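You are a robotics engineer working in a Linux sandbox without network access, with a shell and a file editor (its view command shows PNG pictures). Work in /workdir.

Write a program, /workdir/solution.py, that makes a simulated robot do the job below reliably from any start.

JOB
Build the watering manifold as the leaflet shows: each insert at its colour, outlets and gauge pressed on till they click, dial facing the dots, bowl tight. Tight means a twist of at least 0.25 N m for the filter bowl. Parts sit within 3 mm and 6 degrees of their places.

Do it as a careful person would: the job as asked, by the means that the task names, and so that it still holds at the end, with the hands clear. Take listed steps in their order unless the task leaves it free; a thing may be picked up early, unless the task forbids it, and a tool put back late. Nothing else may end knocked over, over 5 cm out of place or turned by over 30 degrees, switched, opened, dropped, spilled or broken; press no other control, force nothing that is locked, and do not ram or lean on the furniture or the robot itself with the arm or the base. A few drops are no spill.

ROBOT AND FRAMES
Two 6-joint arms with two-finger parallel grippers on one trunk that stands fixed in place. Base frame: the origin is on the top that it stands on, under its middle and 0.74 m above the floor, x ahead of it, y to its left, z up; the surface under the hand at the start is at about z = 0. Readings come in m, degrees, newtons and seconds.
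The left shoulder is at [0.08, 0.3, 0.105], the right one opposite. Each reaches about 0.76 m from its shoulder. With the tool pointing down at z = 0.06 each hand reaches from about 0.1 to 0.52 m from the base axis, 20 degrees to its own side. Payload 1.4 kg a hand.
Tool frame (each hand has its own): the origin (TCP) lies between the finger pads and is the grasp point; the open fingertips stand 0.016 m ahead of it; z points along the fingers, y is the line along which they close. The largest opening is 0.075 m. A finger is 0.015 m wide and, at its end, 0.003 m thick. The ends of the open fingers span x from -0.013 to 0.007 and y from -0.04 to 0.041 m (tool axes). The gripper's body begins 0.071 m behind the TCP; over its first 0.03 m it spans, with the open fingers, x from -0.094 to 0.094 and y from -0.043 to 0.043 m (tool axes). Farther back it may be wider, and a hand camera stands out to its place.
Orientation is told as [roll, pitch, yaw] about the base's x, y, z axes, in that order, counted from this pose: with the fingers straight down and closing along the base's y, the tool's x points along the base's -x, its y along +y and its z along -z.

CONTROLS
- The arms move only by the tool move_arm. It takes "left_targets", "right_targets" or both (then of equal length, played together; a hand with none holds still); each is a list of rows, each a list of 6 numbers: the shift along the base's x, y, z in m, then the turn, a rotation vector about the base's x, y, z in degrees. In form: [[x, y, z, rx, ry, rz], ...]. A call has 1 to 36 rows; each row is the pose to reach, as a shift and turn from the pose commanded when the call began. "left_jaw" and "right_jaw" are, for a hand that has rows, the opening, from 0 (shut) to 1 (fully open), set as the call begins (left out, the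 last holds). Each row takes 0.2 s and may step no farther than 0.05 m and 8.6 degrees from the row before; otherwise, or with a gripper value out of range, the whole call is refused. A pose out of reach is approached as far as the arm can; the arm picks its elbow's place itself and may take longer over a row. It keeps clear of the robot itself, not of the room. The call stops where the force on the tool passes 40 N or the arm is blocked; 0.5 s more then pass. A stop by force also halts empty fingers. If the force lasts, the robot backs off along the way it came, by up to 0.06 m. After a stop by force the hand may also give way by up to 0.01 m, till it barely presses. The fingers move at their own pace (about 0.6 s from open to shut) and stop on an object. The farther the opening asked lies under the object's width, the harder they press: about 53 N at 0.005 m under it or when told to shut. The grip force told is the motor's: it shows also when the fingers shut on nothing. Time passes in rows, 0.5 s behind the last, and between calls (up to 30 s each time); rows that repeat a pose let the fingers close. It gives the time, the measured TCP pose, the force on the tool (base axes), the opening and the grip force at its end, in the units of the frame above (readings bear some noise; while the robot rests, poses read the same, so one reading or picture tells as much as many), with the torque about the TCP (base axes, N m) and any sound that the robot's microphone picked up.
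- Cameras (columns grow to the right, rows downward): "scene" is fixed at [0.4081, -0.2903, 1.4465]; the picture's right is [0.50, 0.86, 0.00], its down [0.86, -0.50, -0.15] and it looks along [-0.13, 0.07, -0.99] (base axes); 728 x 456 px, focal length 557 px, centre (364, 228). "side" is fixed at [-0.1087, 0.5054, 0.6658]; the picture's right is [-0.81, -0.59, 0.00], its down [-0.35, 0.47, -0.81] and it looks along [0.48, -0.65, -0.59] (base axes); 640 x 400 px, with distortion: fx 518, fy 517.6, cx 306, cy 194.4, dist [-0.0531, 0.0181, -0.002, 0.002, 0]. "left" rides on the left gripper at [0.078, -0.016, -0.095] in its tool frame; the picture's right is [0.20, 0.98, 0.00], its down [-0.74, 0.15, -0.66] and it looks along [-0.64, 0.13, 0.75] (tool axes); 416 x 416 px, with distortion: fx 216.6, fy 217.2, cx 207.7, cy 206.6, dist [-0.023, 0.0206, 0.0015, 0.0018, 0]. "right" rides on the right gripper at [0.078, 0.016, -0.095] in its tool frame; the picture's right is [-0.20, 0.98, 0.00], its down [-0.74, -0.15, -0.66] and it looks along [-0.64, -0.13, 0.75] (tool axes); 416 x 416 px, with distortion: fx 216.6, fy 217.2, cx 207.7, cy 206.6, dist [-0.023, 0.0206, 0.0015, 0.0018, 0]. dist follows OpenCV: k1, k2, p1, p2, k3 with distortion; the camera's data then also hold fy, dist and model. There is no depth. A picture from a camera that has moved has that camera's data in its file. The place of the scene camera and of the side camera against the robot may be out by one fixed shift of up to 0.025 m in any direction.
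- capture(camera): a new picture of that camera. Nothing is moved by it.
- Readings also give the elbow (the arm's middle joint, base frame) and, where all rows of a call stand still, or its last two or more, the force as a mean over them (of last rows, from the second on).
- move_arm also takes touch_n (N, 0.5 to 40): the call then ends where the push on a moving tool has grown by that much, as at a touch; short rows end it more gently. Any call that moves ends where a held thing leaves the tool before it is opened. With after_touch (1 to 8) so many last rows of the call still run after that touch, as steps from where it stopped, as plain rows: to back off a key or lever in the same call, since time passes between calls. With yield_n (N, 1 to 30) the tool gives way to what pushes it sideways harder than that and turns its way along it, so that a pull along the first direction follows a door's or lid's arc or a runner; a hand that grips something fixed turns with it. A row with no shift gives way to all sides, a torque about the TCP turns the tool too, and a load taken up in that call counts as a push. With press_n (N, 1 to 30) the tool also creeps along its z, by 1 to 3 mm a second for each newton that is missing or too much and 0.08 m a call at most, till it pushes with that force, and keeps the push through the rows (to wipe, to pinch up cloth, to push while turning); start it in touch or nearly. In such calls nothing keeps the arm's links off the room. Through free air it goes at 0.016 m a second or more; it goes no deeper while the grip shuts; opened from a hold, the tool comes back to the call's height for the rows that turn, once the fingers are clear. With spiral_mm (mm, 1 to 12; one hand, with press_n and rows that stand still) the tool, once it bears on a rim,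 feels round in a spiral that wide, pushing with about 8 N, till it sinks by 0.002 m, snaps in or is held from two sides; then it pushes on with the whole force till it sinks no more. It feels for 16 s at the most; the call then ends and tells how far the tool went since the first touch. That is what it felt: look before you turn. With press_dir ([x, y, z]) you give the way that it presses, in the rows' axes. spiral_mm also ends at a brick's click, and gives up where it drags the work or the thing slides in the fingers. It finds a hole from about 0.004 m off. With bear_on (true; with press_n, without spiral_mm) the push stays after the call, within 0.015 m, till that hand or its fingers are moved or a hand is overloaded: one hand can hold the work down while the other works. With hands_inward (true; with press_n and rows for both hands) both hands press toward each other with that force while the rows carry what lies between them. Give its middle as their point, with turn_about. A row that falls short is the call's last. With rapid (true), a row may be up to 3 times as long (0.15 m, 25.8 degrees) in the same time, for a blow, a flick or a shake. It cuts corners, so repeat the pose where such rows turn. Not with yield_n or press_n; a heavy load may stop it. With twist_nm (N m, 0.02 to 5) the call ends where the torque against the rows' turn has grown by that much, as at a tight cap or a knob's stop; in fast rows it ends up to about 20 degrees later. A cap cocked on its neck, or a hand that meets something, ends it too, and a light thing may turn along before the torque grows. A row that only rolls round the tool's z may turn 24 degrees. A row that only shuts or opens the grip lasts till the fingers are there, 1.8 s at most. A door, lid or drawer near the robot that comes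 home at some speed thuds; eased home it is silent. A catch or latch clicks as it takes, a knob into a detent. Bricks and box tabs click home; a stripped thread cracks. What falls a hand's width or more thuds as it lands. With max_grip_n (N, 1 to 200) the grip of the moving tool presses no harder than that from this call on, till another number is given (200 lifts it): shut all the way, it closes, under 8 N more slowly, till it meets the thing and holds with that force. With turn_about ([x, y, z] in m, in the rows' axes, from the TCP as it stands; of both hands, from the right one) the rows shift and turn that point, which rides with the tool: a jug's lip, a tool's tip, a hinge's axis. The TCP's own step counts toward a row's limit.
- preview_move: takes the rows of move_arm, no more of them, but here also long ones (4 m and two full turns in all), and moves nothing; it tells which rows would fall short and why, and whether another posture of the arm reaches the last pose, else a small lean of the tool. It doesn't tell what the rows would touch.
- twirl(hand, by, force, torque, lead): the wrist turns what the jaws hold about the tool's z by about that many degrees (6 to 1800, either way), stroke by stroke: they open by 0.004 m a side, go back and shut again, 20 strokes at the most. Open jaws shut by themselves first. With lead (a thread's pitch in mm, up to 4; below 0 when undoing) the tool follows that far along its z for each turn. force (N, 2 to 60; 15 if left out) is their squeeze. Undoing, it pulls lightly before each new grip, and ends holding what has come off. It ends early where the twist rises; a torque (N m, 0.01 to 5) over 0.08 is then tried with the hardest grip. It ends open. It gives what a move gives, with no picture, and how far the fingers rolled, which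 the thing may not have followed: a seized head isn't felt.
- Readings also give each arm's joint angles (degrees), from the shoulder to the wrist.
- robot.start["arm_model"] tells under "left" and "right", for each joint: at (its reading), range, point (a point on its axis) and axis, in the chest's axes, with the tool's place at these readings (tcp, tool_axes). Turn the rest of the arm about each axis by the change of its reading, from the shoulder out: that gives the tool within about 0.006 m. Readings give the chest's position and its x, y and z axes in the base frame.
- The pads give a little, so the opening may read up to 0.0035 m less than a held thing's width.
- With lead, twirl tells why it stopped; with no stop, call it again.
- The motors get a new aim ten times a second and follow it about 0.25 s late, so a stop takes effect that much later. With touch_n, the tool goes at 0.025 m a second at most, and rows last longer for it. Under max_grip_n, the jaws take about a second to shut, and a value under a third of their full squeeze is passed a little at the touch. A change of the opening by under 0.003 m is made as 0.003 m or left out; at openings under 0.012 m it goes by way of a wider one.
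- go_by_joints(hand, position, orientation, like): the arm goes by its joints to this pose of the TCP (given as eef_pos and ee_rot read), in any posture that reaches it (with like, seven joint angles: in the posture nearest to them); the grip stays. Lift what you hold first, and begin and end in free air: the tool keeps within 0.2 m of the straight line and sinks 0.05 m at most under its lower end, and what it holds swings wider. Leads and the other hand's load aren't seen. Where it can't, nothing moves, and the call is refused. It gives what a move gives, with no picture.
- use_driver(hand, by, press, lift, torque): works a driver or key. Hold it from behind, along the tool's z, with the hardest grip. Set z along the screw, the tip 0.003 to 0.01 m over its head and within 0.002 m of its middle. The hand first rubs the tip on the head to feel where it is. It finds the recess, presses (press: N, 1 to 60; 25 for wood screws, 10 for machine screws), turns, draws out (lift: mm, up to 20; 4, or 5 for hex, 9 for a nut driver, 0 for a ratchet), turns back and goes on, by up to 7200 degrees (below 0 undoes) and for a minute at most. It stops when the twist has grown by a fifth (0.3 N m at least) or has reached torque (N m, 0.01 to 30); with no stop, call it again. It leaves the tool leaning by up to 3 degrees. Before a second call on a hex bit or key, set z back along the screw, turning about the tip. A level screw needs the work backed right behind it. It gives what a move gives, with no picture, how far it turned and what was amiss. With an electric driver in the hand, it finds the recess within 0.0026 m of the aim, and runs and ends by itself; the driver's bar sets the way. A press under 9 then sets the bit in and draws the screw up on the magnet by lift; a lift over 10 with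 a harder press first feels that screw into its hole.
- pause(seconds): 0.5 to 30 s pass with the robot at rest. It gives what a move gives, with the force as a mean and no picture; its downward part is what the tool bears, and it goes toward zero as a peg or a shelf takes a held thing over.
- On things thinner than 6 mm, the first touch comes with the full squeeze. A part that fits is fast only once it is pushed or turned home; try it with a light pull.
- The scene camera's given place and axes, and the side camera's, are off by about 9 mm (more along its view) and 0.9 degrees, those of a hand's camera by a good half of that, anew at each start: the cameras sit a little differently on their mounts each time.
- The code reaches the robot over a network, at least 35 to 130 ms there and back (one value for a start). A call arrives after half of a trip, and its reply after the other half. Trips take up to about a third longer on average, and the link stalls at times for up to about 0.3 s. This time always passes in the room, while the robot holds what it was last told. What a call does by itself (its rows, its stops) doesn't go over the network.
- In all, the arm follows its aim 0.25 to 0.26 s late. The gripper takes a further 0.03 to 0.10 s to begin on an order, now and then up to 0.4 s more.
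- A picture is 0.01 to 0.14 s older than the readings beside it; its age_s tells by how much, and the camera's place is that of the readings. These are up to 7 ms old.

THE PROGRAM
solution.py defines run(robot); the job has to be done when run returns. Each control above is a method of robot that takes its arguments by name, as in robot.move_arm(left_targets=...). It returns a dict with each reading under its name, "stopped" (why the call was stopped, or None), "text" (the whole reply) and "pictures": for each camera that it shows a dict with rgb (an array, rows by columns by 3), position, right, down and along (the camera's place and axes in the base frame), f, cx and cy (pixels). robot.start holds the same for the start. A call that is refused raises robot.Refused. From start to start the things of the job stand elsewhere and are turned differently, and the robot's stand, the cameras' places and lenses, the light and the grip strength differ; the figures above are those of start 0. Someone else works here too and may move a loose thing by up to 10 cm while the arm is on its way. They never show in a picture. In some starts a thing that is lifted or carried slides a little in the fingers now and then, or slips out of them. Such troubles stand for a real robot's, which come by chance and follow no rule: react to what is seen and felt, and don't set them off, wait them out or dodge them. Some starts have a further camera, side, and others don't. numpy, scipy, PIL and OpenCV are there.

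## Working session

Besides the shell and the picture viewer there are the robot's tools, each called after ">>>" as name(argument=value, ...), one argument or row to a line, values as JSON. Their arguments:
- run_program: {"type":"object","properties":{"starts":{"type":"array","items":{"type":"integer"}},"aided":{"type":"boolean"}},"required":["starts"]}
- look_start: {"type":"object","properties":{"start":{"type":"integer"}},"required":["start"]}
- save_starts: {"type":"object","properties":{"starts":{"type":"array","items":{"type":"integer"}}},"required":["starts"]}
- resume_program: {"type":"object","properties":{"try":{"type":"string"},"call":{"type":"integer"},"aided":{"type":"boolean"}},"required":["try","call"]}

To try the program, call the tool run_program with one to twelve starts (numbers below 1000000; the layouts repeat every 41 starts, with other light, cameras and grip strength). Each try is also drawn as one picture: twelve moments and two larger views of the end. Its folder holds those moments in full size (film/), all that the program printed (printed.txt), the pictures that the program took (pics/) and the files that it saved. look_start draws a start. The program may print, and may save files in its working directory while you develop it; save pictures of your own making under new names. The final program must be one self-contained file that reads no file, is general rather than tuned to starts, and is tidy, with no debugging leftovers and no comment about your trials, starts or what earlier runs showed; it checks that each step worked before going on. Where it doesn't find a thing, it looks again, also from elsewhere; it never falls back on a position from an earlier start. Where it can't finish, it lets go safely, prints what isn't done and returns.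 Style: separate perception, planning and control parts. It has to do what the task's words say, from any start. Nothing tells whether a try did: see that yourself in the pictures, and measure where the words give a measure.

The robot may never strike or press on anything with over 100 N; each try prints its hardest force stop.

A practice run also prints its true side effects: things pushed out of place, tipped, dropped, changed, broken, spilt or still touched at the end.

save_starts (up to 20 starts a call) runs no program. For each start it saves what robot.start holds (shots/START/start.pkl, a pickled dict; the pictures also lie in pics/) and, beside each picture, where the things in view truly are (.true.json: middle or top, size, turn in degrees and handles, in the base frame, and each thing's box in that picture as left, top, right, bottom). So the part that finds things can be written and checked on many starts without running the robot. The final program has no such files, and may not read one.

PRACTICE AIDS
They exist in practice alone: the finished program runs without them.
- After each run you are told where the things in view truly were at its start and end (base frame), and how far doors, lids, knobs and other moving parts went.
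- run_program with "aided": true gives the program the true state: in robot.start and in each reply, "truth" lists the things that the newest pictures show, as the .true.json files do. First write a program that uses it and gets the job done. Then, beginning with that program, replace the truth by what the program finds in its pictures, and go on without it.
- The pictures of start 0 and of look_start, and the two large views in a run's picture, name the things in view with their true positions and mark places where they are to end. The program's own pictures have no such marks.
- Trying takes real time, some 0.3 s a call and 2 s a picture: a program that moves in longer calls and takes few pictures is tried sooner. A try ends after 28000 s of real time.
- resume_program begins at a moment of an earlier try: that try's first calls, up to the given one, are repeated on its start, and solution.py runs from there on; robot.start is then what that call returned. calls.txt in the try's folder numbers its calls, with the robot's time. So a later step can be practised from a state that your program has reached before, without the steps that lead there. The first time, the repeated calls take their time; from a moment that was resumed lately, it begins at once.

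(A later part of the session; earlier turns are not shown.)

```bash
cd /workdir; grep -a -e SETBACK -e END -e Error -e "Not done" -e built runs/033_*/out.txt | cut -c1-220
```

```text
runs/033_start103/out.txt:496/774s SETBACK it doesn't go in 
runs/033_start103/out.txt:936/1388s SETBACK it isn't where it was seen 
runs/033_start103/out.txt:982/1457s SETBACK it doesn't go in 
runs/033_start103/out.txt:The manifold is built.
runs/033_start103/out.txt:END 1038 1518.5 238.219016734
runs/033_start114/out.txt:872/1192s SETBACK the right arm was stopped in row 4 (right hand): the held thing left the tool; the commanded pose is now the measured one 
runs/033_start114/out.txt:922/1269s SETBACK the right arm was stopped in row 7 (right hand): the held thing left the tool; the commanded pose is now the measured one 
runs/033_start114/out.txt:1026/1459s SETBACK it isn't seen anywhere 
runs/033_start114/out.txt:1103/1601s SETBACK it isn't seen anywhere 
runs/033_start114/out.txt:1180/1740s SETBACK it isn't seen anywhere 
runs/033_start114/out.txt:1257/1882s SETBACK it isn't seen anywhere 
runs/033_start114/out.txt:1335/2024s SETBACK it isn't seen anywhere 
runs/033_start114/out.txt:1412/2164s SETBACK it isn't seen anywhere 
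runs/033_start114/out.txt:1491/2306s SETBACK it isn't seen anywhere 
runs/033_start114/out.txt:1569/2446s SETBACK it isn't seen anywhere 
runs/033_start114/out.txt:Not done: gauge
runs/033_start114/out.txt:END 1572 2457.1 354.810438826
runs/033_start125/out.txt:609/806s SETBACK it doesn't go in 
runs/033_start125/out.txt:804/1076s SETBACK the hand can't get at it 
runs/033_start125/out.txt:809/1096s SETBACK the hand can't get at it 
runs/033_start125/out.txt:813/1115s SETBACK the hand can't get at it 
runs/033_start125/out.txt:817/1134s SETBACK the hand can't get at it 
runs/033_start125/out.txt:821/1154s SETBACK the hand can't get at it 
runs/033_start125/out.txt:825/1173s SETBACK the hand can't get at it 
runs/033_start125/out.txt:829/1194s SETBACK the hand can't get at it 
runs/033_start125/out.txt:834/1216s SETBACK the hand can't get at it 
runs/033_start125/out.txt:Not done: gauge
runs/033_start125/out.txt:END 837 1228.4 229.20056813
runs/033_start136/out.txt:The manifold is built.
runs/033_start136/out.txt:END 990 1441.5 238.371655557
runs/033_start147/out.txt:66/128s SETBACK the fingers are held up 
runs/033_start147/out.txt:101/192s SETBACK the fingers are held up 
runs/033_start147/out.txt:232/377s SETBACK it isn't where it was seen 
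runs/033_start147/out.txt:The manifold is built.
runs/033_start147/out.txt:END 946 1358.9 219.559526837
runs/033_start158/out.txt:208/298s SETBACK it doesn't go in 
runs/033_start158/out.txt:The manifold is built.
runs/033_start158/out.txt:END 920 1340.8 205.746066001
runs/033_start169/out.txt:The manifold is built.
runs/033_start169/out.txt:END 861 1190.1 177.411908175
runs/033_start180/out.txt:856/1228s SETBACK it isn't where it was seen 
runs/033_start180/out.txt:The manifold is built.
runs/033_start180/out.txt:END 950 1362.4 175.193624398
runs/033_start191/out.txt:165/239s SETBACK it doesn't go in 
runs/033_start191/out.txt:234/320s SETBACK it doesn't go in 
runs/033_start191/out.txt:The manifold is built.
runs/033_start191/out.txt:END 1003 1398.0 196.5748279
runs/033_start202/out.txt:205/293s SETBACK it doesn't go in 
runs/033_start202/out.txt:831/1195s SETBACK it doesn't go in 
runs/033_start202/out.txt:855/1221s SETBACK it doesn't go in 
runs/033_start202/out.txt:882/1250s SETBACK it doesn't go in 
runs/033_start202/out.txt:883/1252s SETBACK there is no place for it 
runs/033_start202/out.txt:884/1256s SETBACK there is no place for it 
runs/033_start202/out.txt:885/1262s SETBACK there is no place for it 
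runs/033_start202/out.txt:886/1267s SETBACK there is no place for it 
runs/033_start202/out.txt:887/1272s SETBACK there is no place for it 
runs/033_start202/out.txt:888/1277s SETBACK there is no place for it 
runs/033_start202/out.txt:889/1283s SETBACK there is no place for it 
runs/033_start202/out.txt:890/1288s SETBACK there is no place for it 
runs/033_start202/out.txt:908/1324s SETBACK it isn't where it was seen 
runs/033_start202/out.txt:The manifold is built.
runs/033_start202/out.txt:END 1004 1457.6 221.155488329
runs/033_start21/out.txt:891/1294s SETBACK it isn't where it was seen 
runs/033_start21/out.txt:The manifold is built.
runs/033_start21/out.txt:END 965 1391.5 237.821126514
runs/033_start213/out.txt:The manifold is built.
runs/033_start213/out.txt:END 852 1242.1 150.420416738
```

```bash
cd /workdir; cat src/f_job.py
```

```text
# ======================================================================================
# The job
# ======================================================================================

GRIP_FORCE = {"screen": 15, "bowl": 30}
CLICKING, LOOSE_FITS = ("outlet", "gauge"), ("ring", "screen")
PUSHES, FIRM_PUSH = (5, 10, 16, 22, 28, 34), 25     # N
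MOST_BEND = 17.0                        # of a joint in a push; for more, the part is taken again from above
RETRY_OFFSETS = (0, 1.5, -1.5)          # toward the camera's side, for the tries with one grasp
FEELING_RADII = (1.5, 2.5, 3.5)
THREAD_PITCH, THREAD_TURNS = 3.0, 3.2
BOWL_HOLD, BOWL_OPENING = inverse(shift(z=48) @ DOWN @ shift(5, 0, 0)), 64
# The bowl is run on with a grip that slips before the thread can suffer, then tightened with firmer ones.
# The twists are readings, which hold some 0.1 N m of the wrist's own friction.
RUNNING_GRIP, TIGHTENING_GRIPS, SNUG_TWIST, TIGHT_TWIST = 12, (24, 40), 0.24, 0.55
MISHAPS = (Setback, ValueError, IndexError, cv2.error)      # a picture may leave a fit with nothing to work on


@dataclass
class Load:
    """A part in a hand, with the hold that it had when it was last known for sure."""
    arm: Arm
    kind: str
    grasp: Grasp
    anchor: np.ndarray
    entries: int = 0        # how often it was lowered into its seat

    @property
    def part(self):
        return Thing(self.kind, self.arm.tool @ self.grasp.hold)

    @property
    def is_gripped(self):
        return -3.5 < self.arm.opening - self.grasp.width < 4


class Job:
    def __init__(self, robot):
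        self.robot = robot
        self.arms = [Arm(robot, "right"), Arm(robot, "left")]
        self.arms[1].reluctance = 2.5
        self.world = None
        self.load = None
        self.begun = None           # the part that was let go last, while it is known to be there
        self.misled = None          # where the camera was for a part that then wasn't picked up
        self.missed = None          # where a part didn't show when the hand was over it
        self.astray = None          # where a part was last known that has gone to some other place

    # ----- Getting about. -----

    def room(self, arm, without=None):
        return room_for(arm, self.arms, self.world, without)

    def hand(self, arm):
        """Points of the hand and of what it holds, with wide margins while the arm isn't calibrated."""
        opening = round(arm.opening)
        points, margins = hand_points(arm.side, opening, opening)
        if self.load is not None and self.load.arm is arm:
            held = place(self.load.grasp.hold, SHAPES[self.load.kind].points[::4])
            points, margins = np.vstack([points, held]), np.r_[margins, np.ones(len(held))]
        return points, margins + (30 if len(arm.calibration.sightings) < 4 else 0)

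    def nearest_arm(self, point):
        return min(self.arms, key=lambda arm: length(point - ARM_BASE[arm.side]) + 60 * arm.reluctance)

    def travel(self, arm, goal):
        """Takes the arm to a posture, once the other one is out of the way."""
        for other in self.arms:
            if other is not arm and length(other.joints - other.waiting) > 5:
                self.park(other)
        arm.find_aim()
        path = plan_route(arm, self.room(arm), goal, self.hand(arm))
        if path is None:
            raise Setback("there is no free way")
        arm.follow([path[0], *path[:-1], *path[-2:]])

    def lift(self, arm):
        """Raises the hand off the work."""
        hand = self.hand(arm)
        arm.line(arm.calibration.tool(raised(arm, arm.joints, hand, place(arm.tool, hand[0])[:, 2].min() + 25)), 7)

    def park(self, arm, swings=None):
        arm.find_aim()
        for swing in swings or ((-55, -20, 20) if arm.side == "right" else (20, 0, -20)):
            path = plan_route(arm, self.room(arm), folded(swing), self.hand(arm))
            if path is not None:
                arm.follow(path)
                arm.waiting = arm.joints
                return
        raise Setback(f"the {arm.side} arm can't be drawn back")

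    # ----- Seeing. -----

    def hide_robot(self, view, arms):
        hide_robot(view, {arm.side: arm.joints + arm.calibration.error(arm.joints) for arm in arms}, 20)

    def survey(self):
        """Takes in the scene camera's picture, with the board as its landmark."""
        picture = self.robot.capture(camera="scene")["pictures"]["scene"]
        view = View(picture, told_camera(picture))
        seen = find_board(view).pose
        if self.world is None:
            self.world = World(flat(*seen[:2, 3], heading(seen[:, 0])))
        view.pose = self.world.board @ inverse(seen) @ view.pose
        self.hide_robot(view, self.arms)
        view.picture = picture  #DBG
        self.world.survey(view)
        shot(view, self.world.things, "survey")  #DBG

    def survey_twice(self):
        """Surveys the bench with the right arm drawn back to either side in turn, since it hides some of it."""
        for swings in ((35, 0, -55), None):
            self.park(self.arms[0], swings)
            self.park(self.arms[1])
            self.survey()

    def calibrate(self, arm):
        """Learns how the arm truly stands, from several views of the board."""
        calibration, leading = arm.calibration, arm is self.arms[0]
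        for tour in range(3):
            if len(calibration.sightings) >= 6:
                return
            for posture in calibration_views(arm, self.room(arm), self.world.board, self.hand(arm), tour):
                self.travel(arm, posture)
                view, board = arm.look(), self.world.board
                pivot = view.on_plane([view.centre - (0, 60)], 30)[0]
                doubt = np.interp(len(calibration.sightings), (0, 1, 4), (70, 25, 10))
                fit = sight_board(view, board, self.world.mounted(), pivot, doubt)
                trace("calibrate", posture.round(), fit and (fit.support, fit.share, gap(board, fit.pose, place(inverse(board), pivot))))  #DBG
                if fit is not None:
                    calibration.add(arm.joints, view, fit, place(inverse(board), pivot))
                    self.world.move(calibration.solve(board, leading) @ inverse(board))
        if len(calibration.sightings) < 6:
            arm.reluctance += 5
            raise Setback(f"the {arm.side} hand's camera doesn't find the board")

    def look_at(self, arm, point, **options):
        """A close picture of the point."""
        self.calibrate(arm)
        for posture in itertools.islice(viewpoints(arm, self.room(arm), point, self.hand(arm), **options), 1):
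            self.travel(arm, posture)
            view = arm.look()
            self.hide_robot(view, [other for other in self.arms if other is not arm])
            return view
        raise Unseen("there is no place to look from")

    def search(self, seat):
        """Looks for the seat's part: in the seat, from above, and then from near by all over the bench."""
        start, self.astray = self.world.board[:3, 3] if self.astray is None else self.astray, None
        if length((start - seat.pose(self.world.board)[:3, 3])[:2]) < 25 and start[2] > 0:
            with contextlib.suppress(Setback):
                return self.verify(self.nearest_arm(start), seat)
        self.astray = None
        self.survey_twice()
        points = search_points(self.world, start * (1, 1, 0) + 15 * UP)
        while not self.world.loose(seat.kind):
            if not points:
                raise Setback("it isn't seen anywhere")
            point = points.pop(0)
            with contextlib.suppress(Setback):
                view = self.look_at(self.nearest_arm(point), point, distances=(230, 280))
                self.world.observe(view, point, 220)
                shot(view, self.world.things, "search_" + seat.kind)  #DBG
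        return None

    def choose(self, seat):
        """The arm and the loose part with which the seat is easiest to fill."""
        options = []
        for part in self.world.loose(seat.kind):
            transfer = plan_part(part, seat, self.arms, self.world)
            arm, cost = (transfer.arm, transfer.cost) if transfer else (self.nearest_arm(part.middle), 100)
            options.append((cost, arm, part))
        return min(options, key=lambda option: option[0])[1:]

    def sight_part(self, arm, part, **options):
        """Takes in a close picture of a part and its neighbours. Gives it, and the part as it shows there or None."""
        view, known = self.look_at(arm, part.middle, **options), list(self.world.things)
        self.world.observe(view, part.middle, 170)
        shot(view, self.world.things, "inspect_" + part.kind)  #DBG
        seen = min((thing for thing in self.world.loose(part.kind) if thing not in known),
                   key=lambda thing: length(thing.middle - part.middle), default=None)
        if seen is not None and (part not in self.world.things or length(seen.middle - part.middle) < 40):
            self.world.forget(part)
            return view, seen
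        return view, None

    def inspect(self, arm, part):
        """The part as close pictures show it."""
        seen = None
        with contextlib.suppress(Unseen):
            is_upright_bowl = part.kind == "bowl" and not 45 < lean(part.pose) < 135
            view, seen = self.sight_part(arm, part, slant=35 if is_upright_bowl else 15, avoid=self.misled)
            self.misled = view.eye
            if seen is None:
                view, seen = self.sight_part(arm, part, slant=30, avoid=view.eye, distances=(210, 260, 330))
            if seen is not None and seen.kind in COLOURS:
                seen = self.sight_part(arm, seen, slant=35, avoid=view.eye)[1] or seen
                cross_check(view, seen)
            for _ in range(2):
                if seen is not None and seen.kind == "gauge" and (abs(facing(view, seen.pose)) < 0.45 or seen.share < 0.5):
                    view, again = self.sight_part(arm, seen, slant=45, avoid=view.eye, axis=seen.pose[:3, 1])
                    seen = again or seen
        if seen is None:
            self.world.doubt(part)
            self.astray = part.middle
            raise Setback("it isn't where it was seen")
        return seen

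    def check_load(self):
        """Measures how the part sits in the hand; gives the rest of the picture."""
        load = self.load
        arm, view = load.arm, load.arm.look()
        if not load.is_gripped:
            raise Setback("it has slipped")
        close = self.world.unblocked(view_of_load(view, arm.tool, arm.opening), load.part)
        fit = sight_load(close, load.kind, arm.tool, load.anchor)
        hold = inverse(arm.tool) @ fit.pose
        slide = gap(load.anchor, hold, SHAPES[load.kind].middle)
        trace("load", slide, fit.support, fit.share, arm.opening)  #DBG
        shot(view, [Thing(load.kind, fit.pose)], "load")  #DBG
        if fit.share > 0.35:
            load.grasp.hold = hold
            if length(slide * (1, 1, 1, 0.5, 0.5, 0.5)) > 4:
                load.anchor = hold
        return view.without(load.part.points)

    def sight_seat(self, view, seat, board):
        """The board as a picture near the seat shows it."""
        fit = sight_uprights(view, board) if seat.kind == "gauge" else None
        fit = fit or sight_board(view, board, self.world.mounted(), place(board, (seat.x, 0, 50)), 2.5)
        trace("sight", fit and (fit.support, fit.share, gap(board, fit.pose, (seat.x, 0, 50))))  #DBG
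        return fit.pose if fit else board

    def views_of(self, arm, part):
        """Pictures of a part in its seat that are slanted enough to tell its height, as many as are asked for."""
        view = arm.look()
        sight = view.eye - part.middle
        if part.kind != "gauge" and length(sight) < 200 and unit(sight)[2] < np.cos(22 * RAD):
            yield view
        for _ in range(2):
            view = self.look_at(arm, part.middle, slant=50, avoid=view.eye, axis=self.world.board[:3, 1])
            yield view

    def verify(self, arm, seat, part=None):
        """Measures how a part stands in its seat."""
        self.world.forget(part)
        part, self.begun = Thing(seat.kind, seat.pose(self.world.board), seat.kind in PEGS), None
        self.world.things.append(part)
        try:
            for view in self.views_of(arm, part):
                board = self.sight_seat(view.without(part.points), seat, self.world.board)
                view = self.world.unblocked(view, part)
                fit = sight_seated(view, seat.kind, seat.pose(board))
                trace("verify", seat.name, gap(seat.pose(np.eye(4)), inverse(board) @ fit.pose), fit.support, fit.share, truth_near(fit.pose))  #DBG
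                shot(view, [Thing(part.kind, fit.pose, part.kind in PEGS)], "verify")  #DBG
                if bears_out(view, part, fit):
                    part.pose, self.begun = self.world.board @ inverse(board) @ fit.pose, part
                    if seat.is_filled(self.world.board, part.pose):
                        break
        finally:
            if self.begun is None:
                self.world.forget(part)
                self.astray = part.middle
        if self.begun is None:
            raise Setback("it isn't seen in its place")

    # ----- Handling. -----

    def sight_pick(self, part, transfer, room, hand):
        """Looks at a part from just over it. Gives the tool's pose for picking it up as it shows there.

        A part that doesn't show, as in the hand's shade, is trusted to be there once it has been found there anew.
        """
        view = self.world.unblocked(transfer.arm.look(), part)
        fit = sight_placed(view, part)
        trace("pregrasp", gap(part.pose, fit.pose, part.shape.middle), fit.support, fit.share)  #DBG
        shot(view, [Thing(part.kind, fit.pose, part.sunk)], "pregrasp")  #DBG
        if not bears_out(view, part, fit):
            if self.missed is None or length(part.middle - self.missed) > 12:
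                self.missed, self.astray = part.middle, part.middle if part.middle[2] > BODY_TOP else None
                raise Setback("it isn't where it was seen")
            if fit.share < 0.4:
                return transfer.pick
        meant, part.pose = fit.pose @ inverse(part.pose) @ transfer.pick, fit.pose
        planned, left = (least_gap(transfer.arm, room, tool, hand) for tool in (transfer.pick, meant))
        if left < min(planned, 0) - 5:
            self.begun = part
            raise Setback("the hand has no room as the part lies now")
        return meant

    def reach_around(self, part, transfer):
        """Lowers the open fingers around a part, a little aside if they are held up. Gives the pose that was meant."""
        arm, grasp = transfer.arm, transfer.grasp
        room, hand = self.room(arm, part), hand_points(arm.side, grasp.opening, grasp.opening)
        arm.grip(grasp.opening + 20)
        self.travel(arm, arm.joints_for(backed(transfer.pick, 25)))
< truncated lines 299-356 >
..., gap(pose, self.load.part.pose), arm.force)  #DBG
        self.begun = self.release()
        self.begun.pose = pose

    def enter(self, seat, spin):
        """Brings the part over its seat by eye and lowers it in. Gives the board as the hand sees it."""
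        load, arm, board = self.load, self.load.arm, self.world.board

        def tool_at(height):
            tool = over_seat(seat, board, load.grasp.hold, arm.calibration.mount, spin, height)
            return shift(*RETRY_OFFSETS[load.entries % len(RETRY_OFFSETS)] * np.cross(tool[:3, 1], -UP)) @ tool

        for rise, tries in ((8, 0), (3, 4), (3, 4)):
            board = self.sight_seat(self.check_load(), seat, board)
            goal = tool_at(seat.clear + rise)
            if length(gap(arm.tool, goal)[:3]) > 3:
                arm.line(goal)
            arm.settle(goal, 0.7, load.grasp.hold[:3, 3], tries)
        trace("aligned", gap(goal, arm.tool, load.grasp.hold[:3, 3]))  #DBG
        load.entries, seat.fast = load.entries + 1, False
        arm.follow([arm.joints_for(tool_at(height)) for height in (seat.clear + 1, seat.clear - 1.5)])
        if seat.kind == "ring":
            arm.settle(tool_at(seat.clear - 2), 0.6, load.grasp.hold[:3, 3], 4)
        else:
            self.feel_in(seat, board, tool_at)
        trace("lowered", self.off_seat(seat, board), arm.force)  #DBG
        return board

    def feel_in(self, seat, board, tool_at):
        """Lowers the part into its seat. Where it is held up early, it circles under a light push to find the way."""
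        arm, height = self.load.arm, seat.clear - 1
        for radius in (*FEELING_RADII, None):
            arm.descend([tool_at(z) for z in np.arange(height - 2, seat.home - 6, -2.0)])
            height = seat.home + self.off_seat(seat, board)[2]
            if height < max(seat.caught, seat.entered + 5) or radius is None:
                break
            trace("feel", radius, self.off_seat(seat, board), arm.force)  #DBG
            arm.follow([arm.joints_for(shift(*step) @ tool_at(height - 5)) for step in circle(radius, count=10)])
            height = max(seat.home + self.off_seat(seat, board)[2], seat.home)

    def turn_in(self, seat, spin):
        """Turns a gauge that stands in its port to the spin. Gives the board as the hand sees it, or None."""
        load, arm, board = self.load, self.load.arm, self.world.board
        hand = hand_points(arm.side, load.grasp.width, load.grasp.width)
        for _ in range(2):
            board = self.sight_seat(self.check_load(), seat, board)
            angle = wrap(spin - heading((inverse(board) @ load.part.pose)[:, 0]))
            trace("turn in", angle, self.off_seat(seat, board), arm.force)  #DBG
            if abs(angle) > 0.7:
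                tools = plan_turn(arm, self.room(arm), hand, load.part.pose[:3, 3], angle)
                if tools is None:
                    return None if abs(angle) > 2 else board
                arm.follow(arm.joints_for(np.array(tools)))
        return board

    def off_seat(self, seat, board):
        """How far the foot of the part in the hand is from home, along the board's axes."""
        return place(inverse(seat.pose(board)), self.load.part.pose[:3, 3])

    def press_home(self, seat, board):
        """Pushes harder step by step, till the part is home, has plainly missed, or the wrist can't bear more.

        True if it has clicked; an insert needs a firm push, or one with a grasp that was taken for that.
        """
        arm, foot, force = self.load.arm, self.load.grasp.hold[:3, 3], 0
        with contextlib.suppress(Setback):
            for force in np.minimum(PUSHES, MOST_BEND / np.abs(arm.bending(foot)).max()):
                if seat.kind in CLICKING and arm.clicks:
                    break
                arm.push(force, foot)
                height = seat.home + self.off_seat(seat, board)[2]
                trace("push", force, self.off_seat(seat, board), lean(self.load.part.pose), arm.force)  #DBG
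                if force > 15 and height > min(seat.clear - force / 7, seat.entered + 5):
                    break
                if force > FIRM_PUSH and height < seat.home + 1 and seat.kind not in CLICKING:
                    break
        arm.push(0, foot)
        return arm.clicks > 0 if seat.kind in CLICKING else force > FIRM_PUSH or self.load.entries == 0

    def screw_down(self, seat, board):
        """Turns the bowl on, stroke by stroke. True once it is tight."""
        arm, height = self.load.arm, seat.entered
        spin = heading((inverse(board) @ arm.tool @ BOWL_HOLD)[:, 0])

        def tool_at(angle, sunk=0.0):
            return seat.pose(board, height - sunk) @ turn(2, angle) @ inverse(BOWL_HOLD)

        def turn_to(angle, gripping=True):
            angles = np.linspace(spin, angle, int(abs(angle - spin) / 7) + 2)[1:]
            sunk = (1 + THREAD_PITCH * (first - angles) / 360) * gripping
            arm.follow([arm.joints_for(tool_at(*step)) for step in zip(angles, sunk)])
            trace("  turn", angle, arm.twist, arm.opening, arm.reply[arm.side + "_grasp_force"], arm.force)  #DBG
            return angle

        hand = hand_points(arm.side, self.load.grasp.width, BOWL_OPENING)
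        first, last = stroke_ends(arm, self.room(arm), hand, tool_at, spin)
        self.load.grasp.opening, turned = BOWL_OPENING, 0.0
        arm.grip(BOWL_OPENING)
        arm.line(tool_at(spin))
        while first - last > 40 and turned < 360 * (THREAD_TURNS + 2):
            arm.grip(BOWL_OPENING)
            spin = turn_to(first, gripping=False)
            arm.settle(tool_at(first), 0.8)
            arm.grip(0, RUNNING_GRIP)
            while spin > last + 20 and (spin == first or arm.twist < SNUG_TWIST):
                spin = turn_to(max(spin - 40, last + 18))
            for force in TIGHTENING_GRIPS if arm.twist >= SNUG_TWIST else ():
                arm.grip(0, force)
                for _ in range(6):
                    spin = turn_to(spin - 1.5)
                    if arm.twist > TIGHT_TWIST:
                        arm.relax()
                        return True
            turned += first - spin
        return False

    def check_entered(self, seat, board):
        """Makes sure that the part in the hand is far enough in its seat to stay there. Gives the board."""
        board = self.sight_seat(self.check_load(), seat, board)
        trace("fastened", self.off_seat(seat, board))  #DBG
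        miss = self.off_seat(seat, board)
        if length(miss[:2]) > 7 or seat.home + miss[2] > min(seat.caught, seat.clear - 6):
            raise Setback("it doesn't go in")
        return board

    def fasten(self, seat, board):
        """Makes the part in the hand fast in its seat, lets go of it and looks at it."""
        arm = self.load.arm
        if seat.kind in (*COLOURS, *CLICKING):
            seat.fast |= self.press_home(seat, board)
        else:
            arm.relax()
        if seat.kind != "ring" and not arm.clicks:
            board = self.check_entered(seat, board)
        if seat.kind == "bowl":
            seat.fast = self.screw_down(seat, board)
        self.verify(arm, seat, self.release())

    def leave_in(self, seat, board):
        """Lets go of a part that stands loosely in its seat, in order to take it again in another way."""
        self.load.arm.relax()
        pose = inverse(self.check_entered(seat, board)) @ self.load.part.pose
        part = self.begun = self.release()
        part.pose, part.sunk = seat.pose(self.world.board, seat.entered - 2) @ turn(2, heading(pose[:, 0])), True

    def end_in(self, seat, board, transfer):
        (self.fasten if transfer.is_last else self.leave_in)(seat, board)

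    def tamp(self, seat):
        """Presses a ring that has cocked on the neck down with the fingertips."""
        ring, self.begun = self.begun, None
        arm = self.nearest_arm(ring.middle)
        tools = plan_tamp(arm, self.room(arm, ring), seat, self.world.board, ring)
        if tools is None:
            raise Setback("the hand can't get at it")
        arm.grip(TAMP_OPENING)
        self.travel(arm, arm.joints_for(tools[0]))
        aside = self.sight_seat(arm.look().without(ring.points), seat, self.world.board) @ inverse(self.world.board)
        _, start, end = aside @ np.array(tools)
        arm.line(start)
        arm.settle(start, 0.8, (0, 0, FINGER_TIP), 4)
        for tool in np.linspace(start, shift(z=-4) @ end, 4)[1:]:
            arm.line(tool, 3)
        trace("tamped", gap(end, arm.tool), arm.force)  #DBG
        self.lift(arm)
        self.verify(arm, seat, ring)

    def rake(self, part):
        """Draws a part nearer that lies too far off to be gripped."""
        for arm in sorted(self.arms, key=lambda arm: length(part.middle - ARM_BASE[arm.side])):
            is_far = length(part.middle - ARM_BASE[arm.side]) > 600
            tools = plan_rake(arm, self.room(arm, part), part) if is_far else None
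            if tools is not None:
                self.calibrate(arm)
                arm.grip(0, 10)
                self.travel(arm, arm.joints_for(tools[0]))
                arm.settle(tools[0], 2, (0, 0, FINGER_TIP), 3)
                trace("rake", arm.side, part.middle, tools[1][:3, 3], gap(tools[0], arm.tool))  #DBG
                arm.line(tools[1], 5)
                arm.line(tools[2], 3)
                return self.lift(arm)
        raise Setback("the hand can't get at it")

    def deliver(self, seat):
        """Takes the part in the hand to its seat, or to where it can be taken again in a better way."""
        load = self.load
        regrasp = load.entries >= len(RETRY_OFFSETS)
        transfer = plan_part(load.part, seat, self.arms, self.world, (load.arm, load.grasp), regrasp)
        if transfer is None:
            raise Setback("there is no place for it")
        trace("deliver", transfer.cost, transfer.chain)  #DBG
        pose = self.carry(transfer)
        if transfer.station.seat is None:
            self.set_down(pose)
        else:
            self.end_in(seat, self.enter(seat, transfer.spin(self.world.board)), transfer)

    def fetch(self, seat):
        """Picks up a part for the seat. One that stands in the seat already is made fast instead."""
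        known = self.begun is not None and self.begun.kind == seat.kind
        part = self.begun if known else self.inspect(*self.choose(seat))
        if seat.has_cocked(self.world.board, part):
            self.begun = part
            return self.tamp(seat)
        transfer, self.begun = plan_part(part, seat, self.arms, self.world), None
        if transfer is None:
            return self.rake(part)
        trace("fetch", part.middle, lean(part.pose), transfer.cost, transfer.chain, transfer.grasp.hold[:3, 3], transfer.grasp.opening)  #DBG
        self.pick(part, transfer)
        if seat.holds(self.world.board, part.pose) and transfer.station.seat is seat:
            board = self.turn_in(seat, transfer.spin(self.world.board)) if seat.kind == "gauge" else self.world.board
            if board is not None:
                return self.end_in(seat, board, transfer)
        self.lift(transfer.arm)
        self.check_load()

    def advance(self, seat):
        """Takes one step toward filling the seat. True once it is filled."""
        if self.load is not None:
            self.deliver(seat)
        elif self.astray is not None or not self.world.loose(seat.kind):
            self.search(seat)
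        else:
            self.fetch(seat)
        part = self.begun
        is_fast = seat.fast or seat.kind in LOOSE_FITS
        if part is None or part.kind != seat.kind or not is_fast or not seat.is_filled(self.world.board, part.pose):
            return False
        part.pose, part.mounted, self.begun = seat.pose(self.world.board), True, None
        return True

    def recover(self):
        """Gets the hands clear after a setback, and finds out whether the part is still held."""
        for arm in self.arms:
            if length(arm.joints - arm.waiting) > 5:
                with contextlib.suppress(Setback):
                    arm.follow([raised(arm, arm.joints, self.hand(arm), min(arm.tool[2, 3] + 15, 150))])
        if self.load is not None and self.load.arm.opening < 2:
            self.load, self.astray = None, self.load.part.middle

    def put_away(self):
        """Puts down a part that is still in a hand."""
        for _ in range(3):
            if self.load is not None:
                try:
                    transfer = plan_put_down(self.load.part, self.arms, self.world, (self.load.arm, self.load.grasp))
                    if transfer is not None:
                        self.set_down(self.carry(transfer))
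                except MISHAPS:
                    self.recover()

    # ----- The whole job. -----

    def fill(self, seat):
        """True once the seat is filled."""
        trace("=====", seat.name)  #DBG
        setbacks = []
        for _ in range(30):
            try:
                if self.advance(seat):
                    return True
            except MISHAPS as setback:
                print(f"{seat.name}: {setback}")
                trace("SETBACK", setback, "" if isinstance(setback, Setback) else __import__("traceback").format_exc())  #DBG
                self.recover()
                setbacks.append(str(setback))
                if len(setbacks) > 3 and len(set(setbacks[-4:])) == 1 and self.load is None or len(setbacks) > 10:
                    break
        self.put_away()
        return False

    def prepare(self):
        """Finds the board, calibrates the right arm on it and surveys the bench. True if that has worked."""
        for _ in range(3):
            try:
                self.survey()
                self.park(self.arms[1])
                self.calibrate(self.arms[0])
                self.survey_twice()
                return True
            except MISHAPS as setback:
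                print(f"getting ready: {setback}")
                trace("SETBACK", setback, __import__("traceback").format_exc())  #DBG
        return False

    def build(self, steps):
        """Fills the seats step by step, and strikes each off. Within a step, one that fails gets another turn."""
        for seats in steps:
            for seat in seats * 2:
                if seat in seats and self.load is None and self.fill(seat):
                    seats.remove(seat)
                    checkpoint(self, seat)  #DBG
            if seats:
                return

    def withdraw(self):
        self.put_away()
        for arm in self.arms:
            with contextlib.suppress(Setback):
                self.park(arm)


def run(robot):
    job, steps = Job(robot), leaflet_steps()
    if job.prepare():
        job.build(steps)
    if job.world is not None:
        job.withdraw()
    left = [seat.name for seats in steps for seat in seats]
    print("Not done: " + ", ".join(left) if left else "The manifold is built.")
```

```bash
cd /workdir; sed -n 295,360p src/f_job.py
```

```text
        arm, grasp = transfer.arm, transfer.grasp
        room, hand = self.room(arm, part), hand_points(arm.side, grasp.opening, grasp.opening)
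        arm.grip(grasp.opening + 20)
        self.travel(arm, arm.joints_for(backed(transfer.pick, 25)))
        meant = self.sight_pick(part, transfer, room, hand)
        try:
            for least in (0, 2, 3.5):
                goal = roomier(room, hand, transfer.pick, least) @ meant
                arm.line(backed(goal, 16), jaw=grasp.opening)
                arm.settle(backed(goal, 16), 1.2 if length(gap(goal, meant)) < 0.5 else 0.8, (0, 0, 10), 3)
                arm.line(goal, 8)
                arm.settle(goal, 1.0, (0, 0, 10), 3)
                trace("reached", gap(meant, goal)[:2], gap(goal, arm.tool), arm.force)  #DBG
                if gap(goal, arm.tool)[2] < 4.5:
                    return meant
            raise Setback("the fingers are held up")
        except Setback:
            grasp.cost += 3
            raise

    def pick(self, part, transfer):
        """Closes the hand on a part."""
        arm, grasp = transfer.arm, transfer.grasp
        self.calibrate(arm)
        meant = self.reach_around(part, transfer)
        hold = between_fingers(inverse(arm.tool) @ meant @ grasp.hold, grasp.hold)
        arm.grip(0, GRIP_FORCE.get(part.kind, 200))
        trace("gripped", arm.opening)  #DBG
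        load = Load(arm, part.kind, Grasp(hold, grasp.width, grasp.opening), hold)
        if not load.is_gripped:
            arm.grip(grasp.opening)
            grasp.cost += 1
            raise Setback("the fingers didn't get hold of it")
        self.world.forget(part)
        self.load, self.misled, self.missed, arm.clicks = load, None, None, 0

    def release(self):
        """Opens the hand and lifts it off the part, which is given back."""
        arm, part = self.load.arm, self.load.part
        arm.grip(self.load.grasp.opening)
        self.load = None
        self.world.things.append(part)
        if abs(arm.tool[2, 1]) > 0.15:
            arm.line(backed(arm.tool, 20), 7)
        self.lift(arm)
        return part

    def carry(self, transfer):
        """Takes the part in the hand to just over where the transfer puts it. Gives its pose there."""
        self.travel(transfer.arm, transfer.arm.joints_for(shift(z=transfer.station.rise) @ transfer.put))
        return transfer.put @ self.load.grasp.hold

    def set_down(self, pose):
        """Lowers the part to the pose and lets go."""
        self.check_load()
        arm, hold = self.load.arm, self.load.grasp.hold
        tool = pose @ inverse(hold)
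        arm.line(shift(z=6) @ tool)
        arm.settle(shift(z=6) @ tool, 1.2, place(hold, SHAPES[self.load.kind].middle), 2)
        arm.descend([shift(z=z) @ tool for z in (3, 0, -2, -4, -6, -8)])
        arm.relax()
        trace("set down", gap(pose, self.load.part.pose), arm.force)  #DBG
        self.begun = self.release()
        self.begun.pose = pose

    def enter(self, seat, spin):
```

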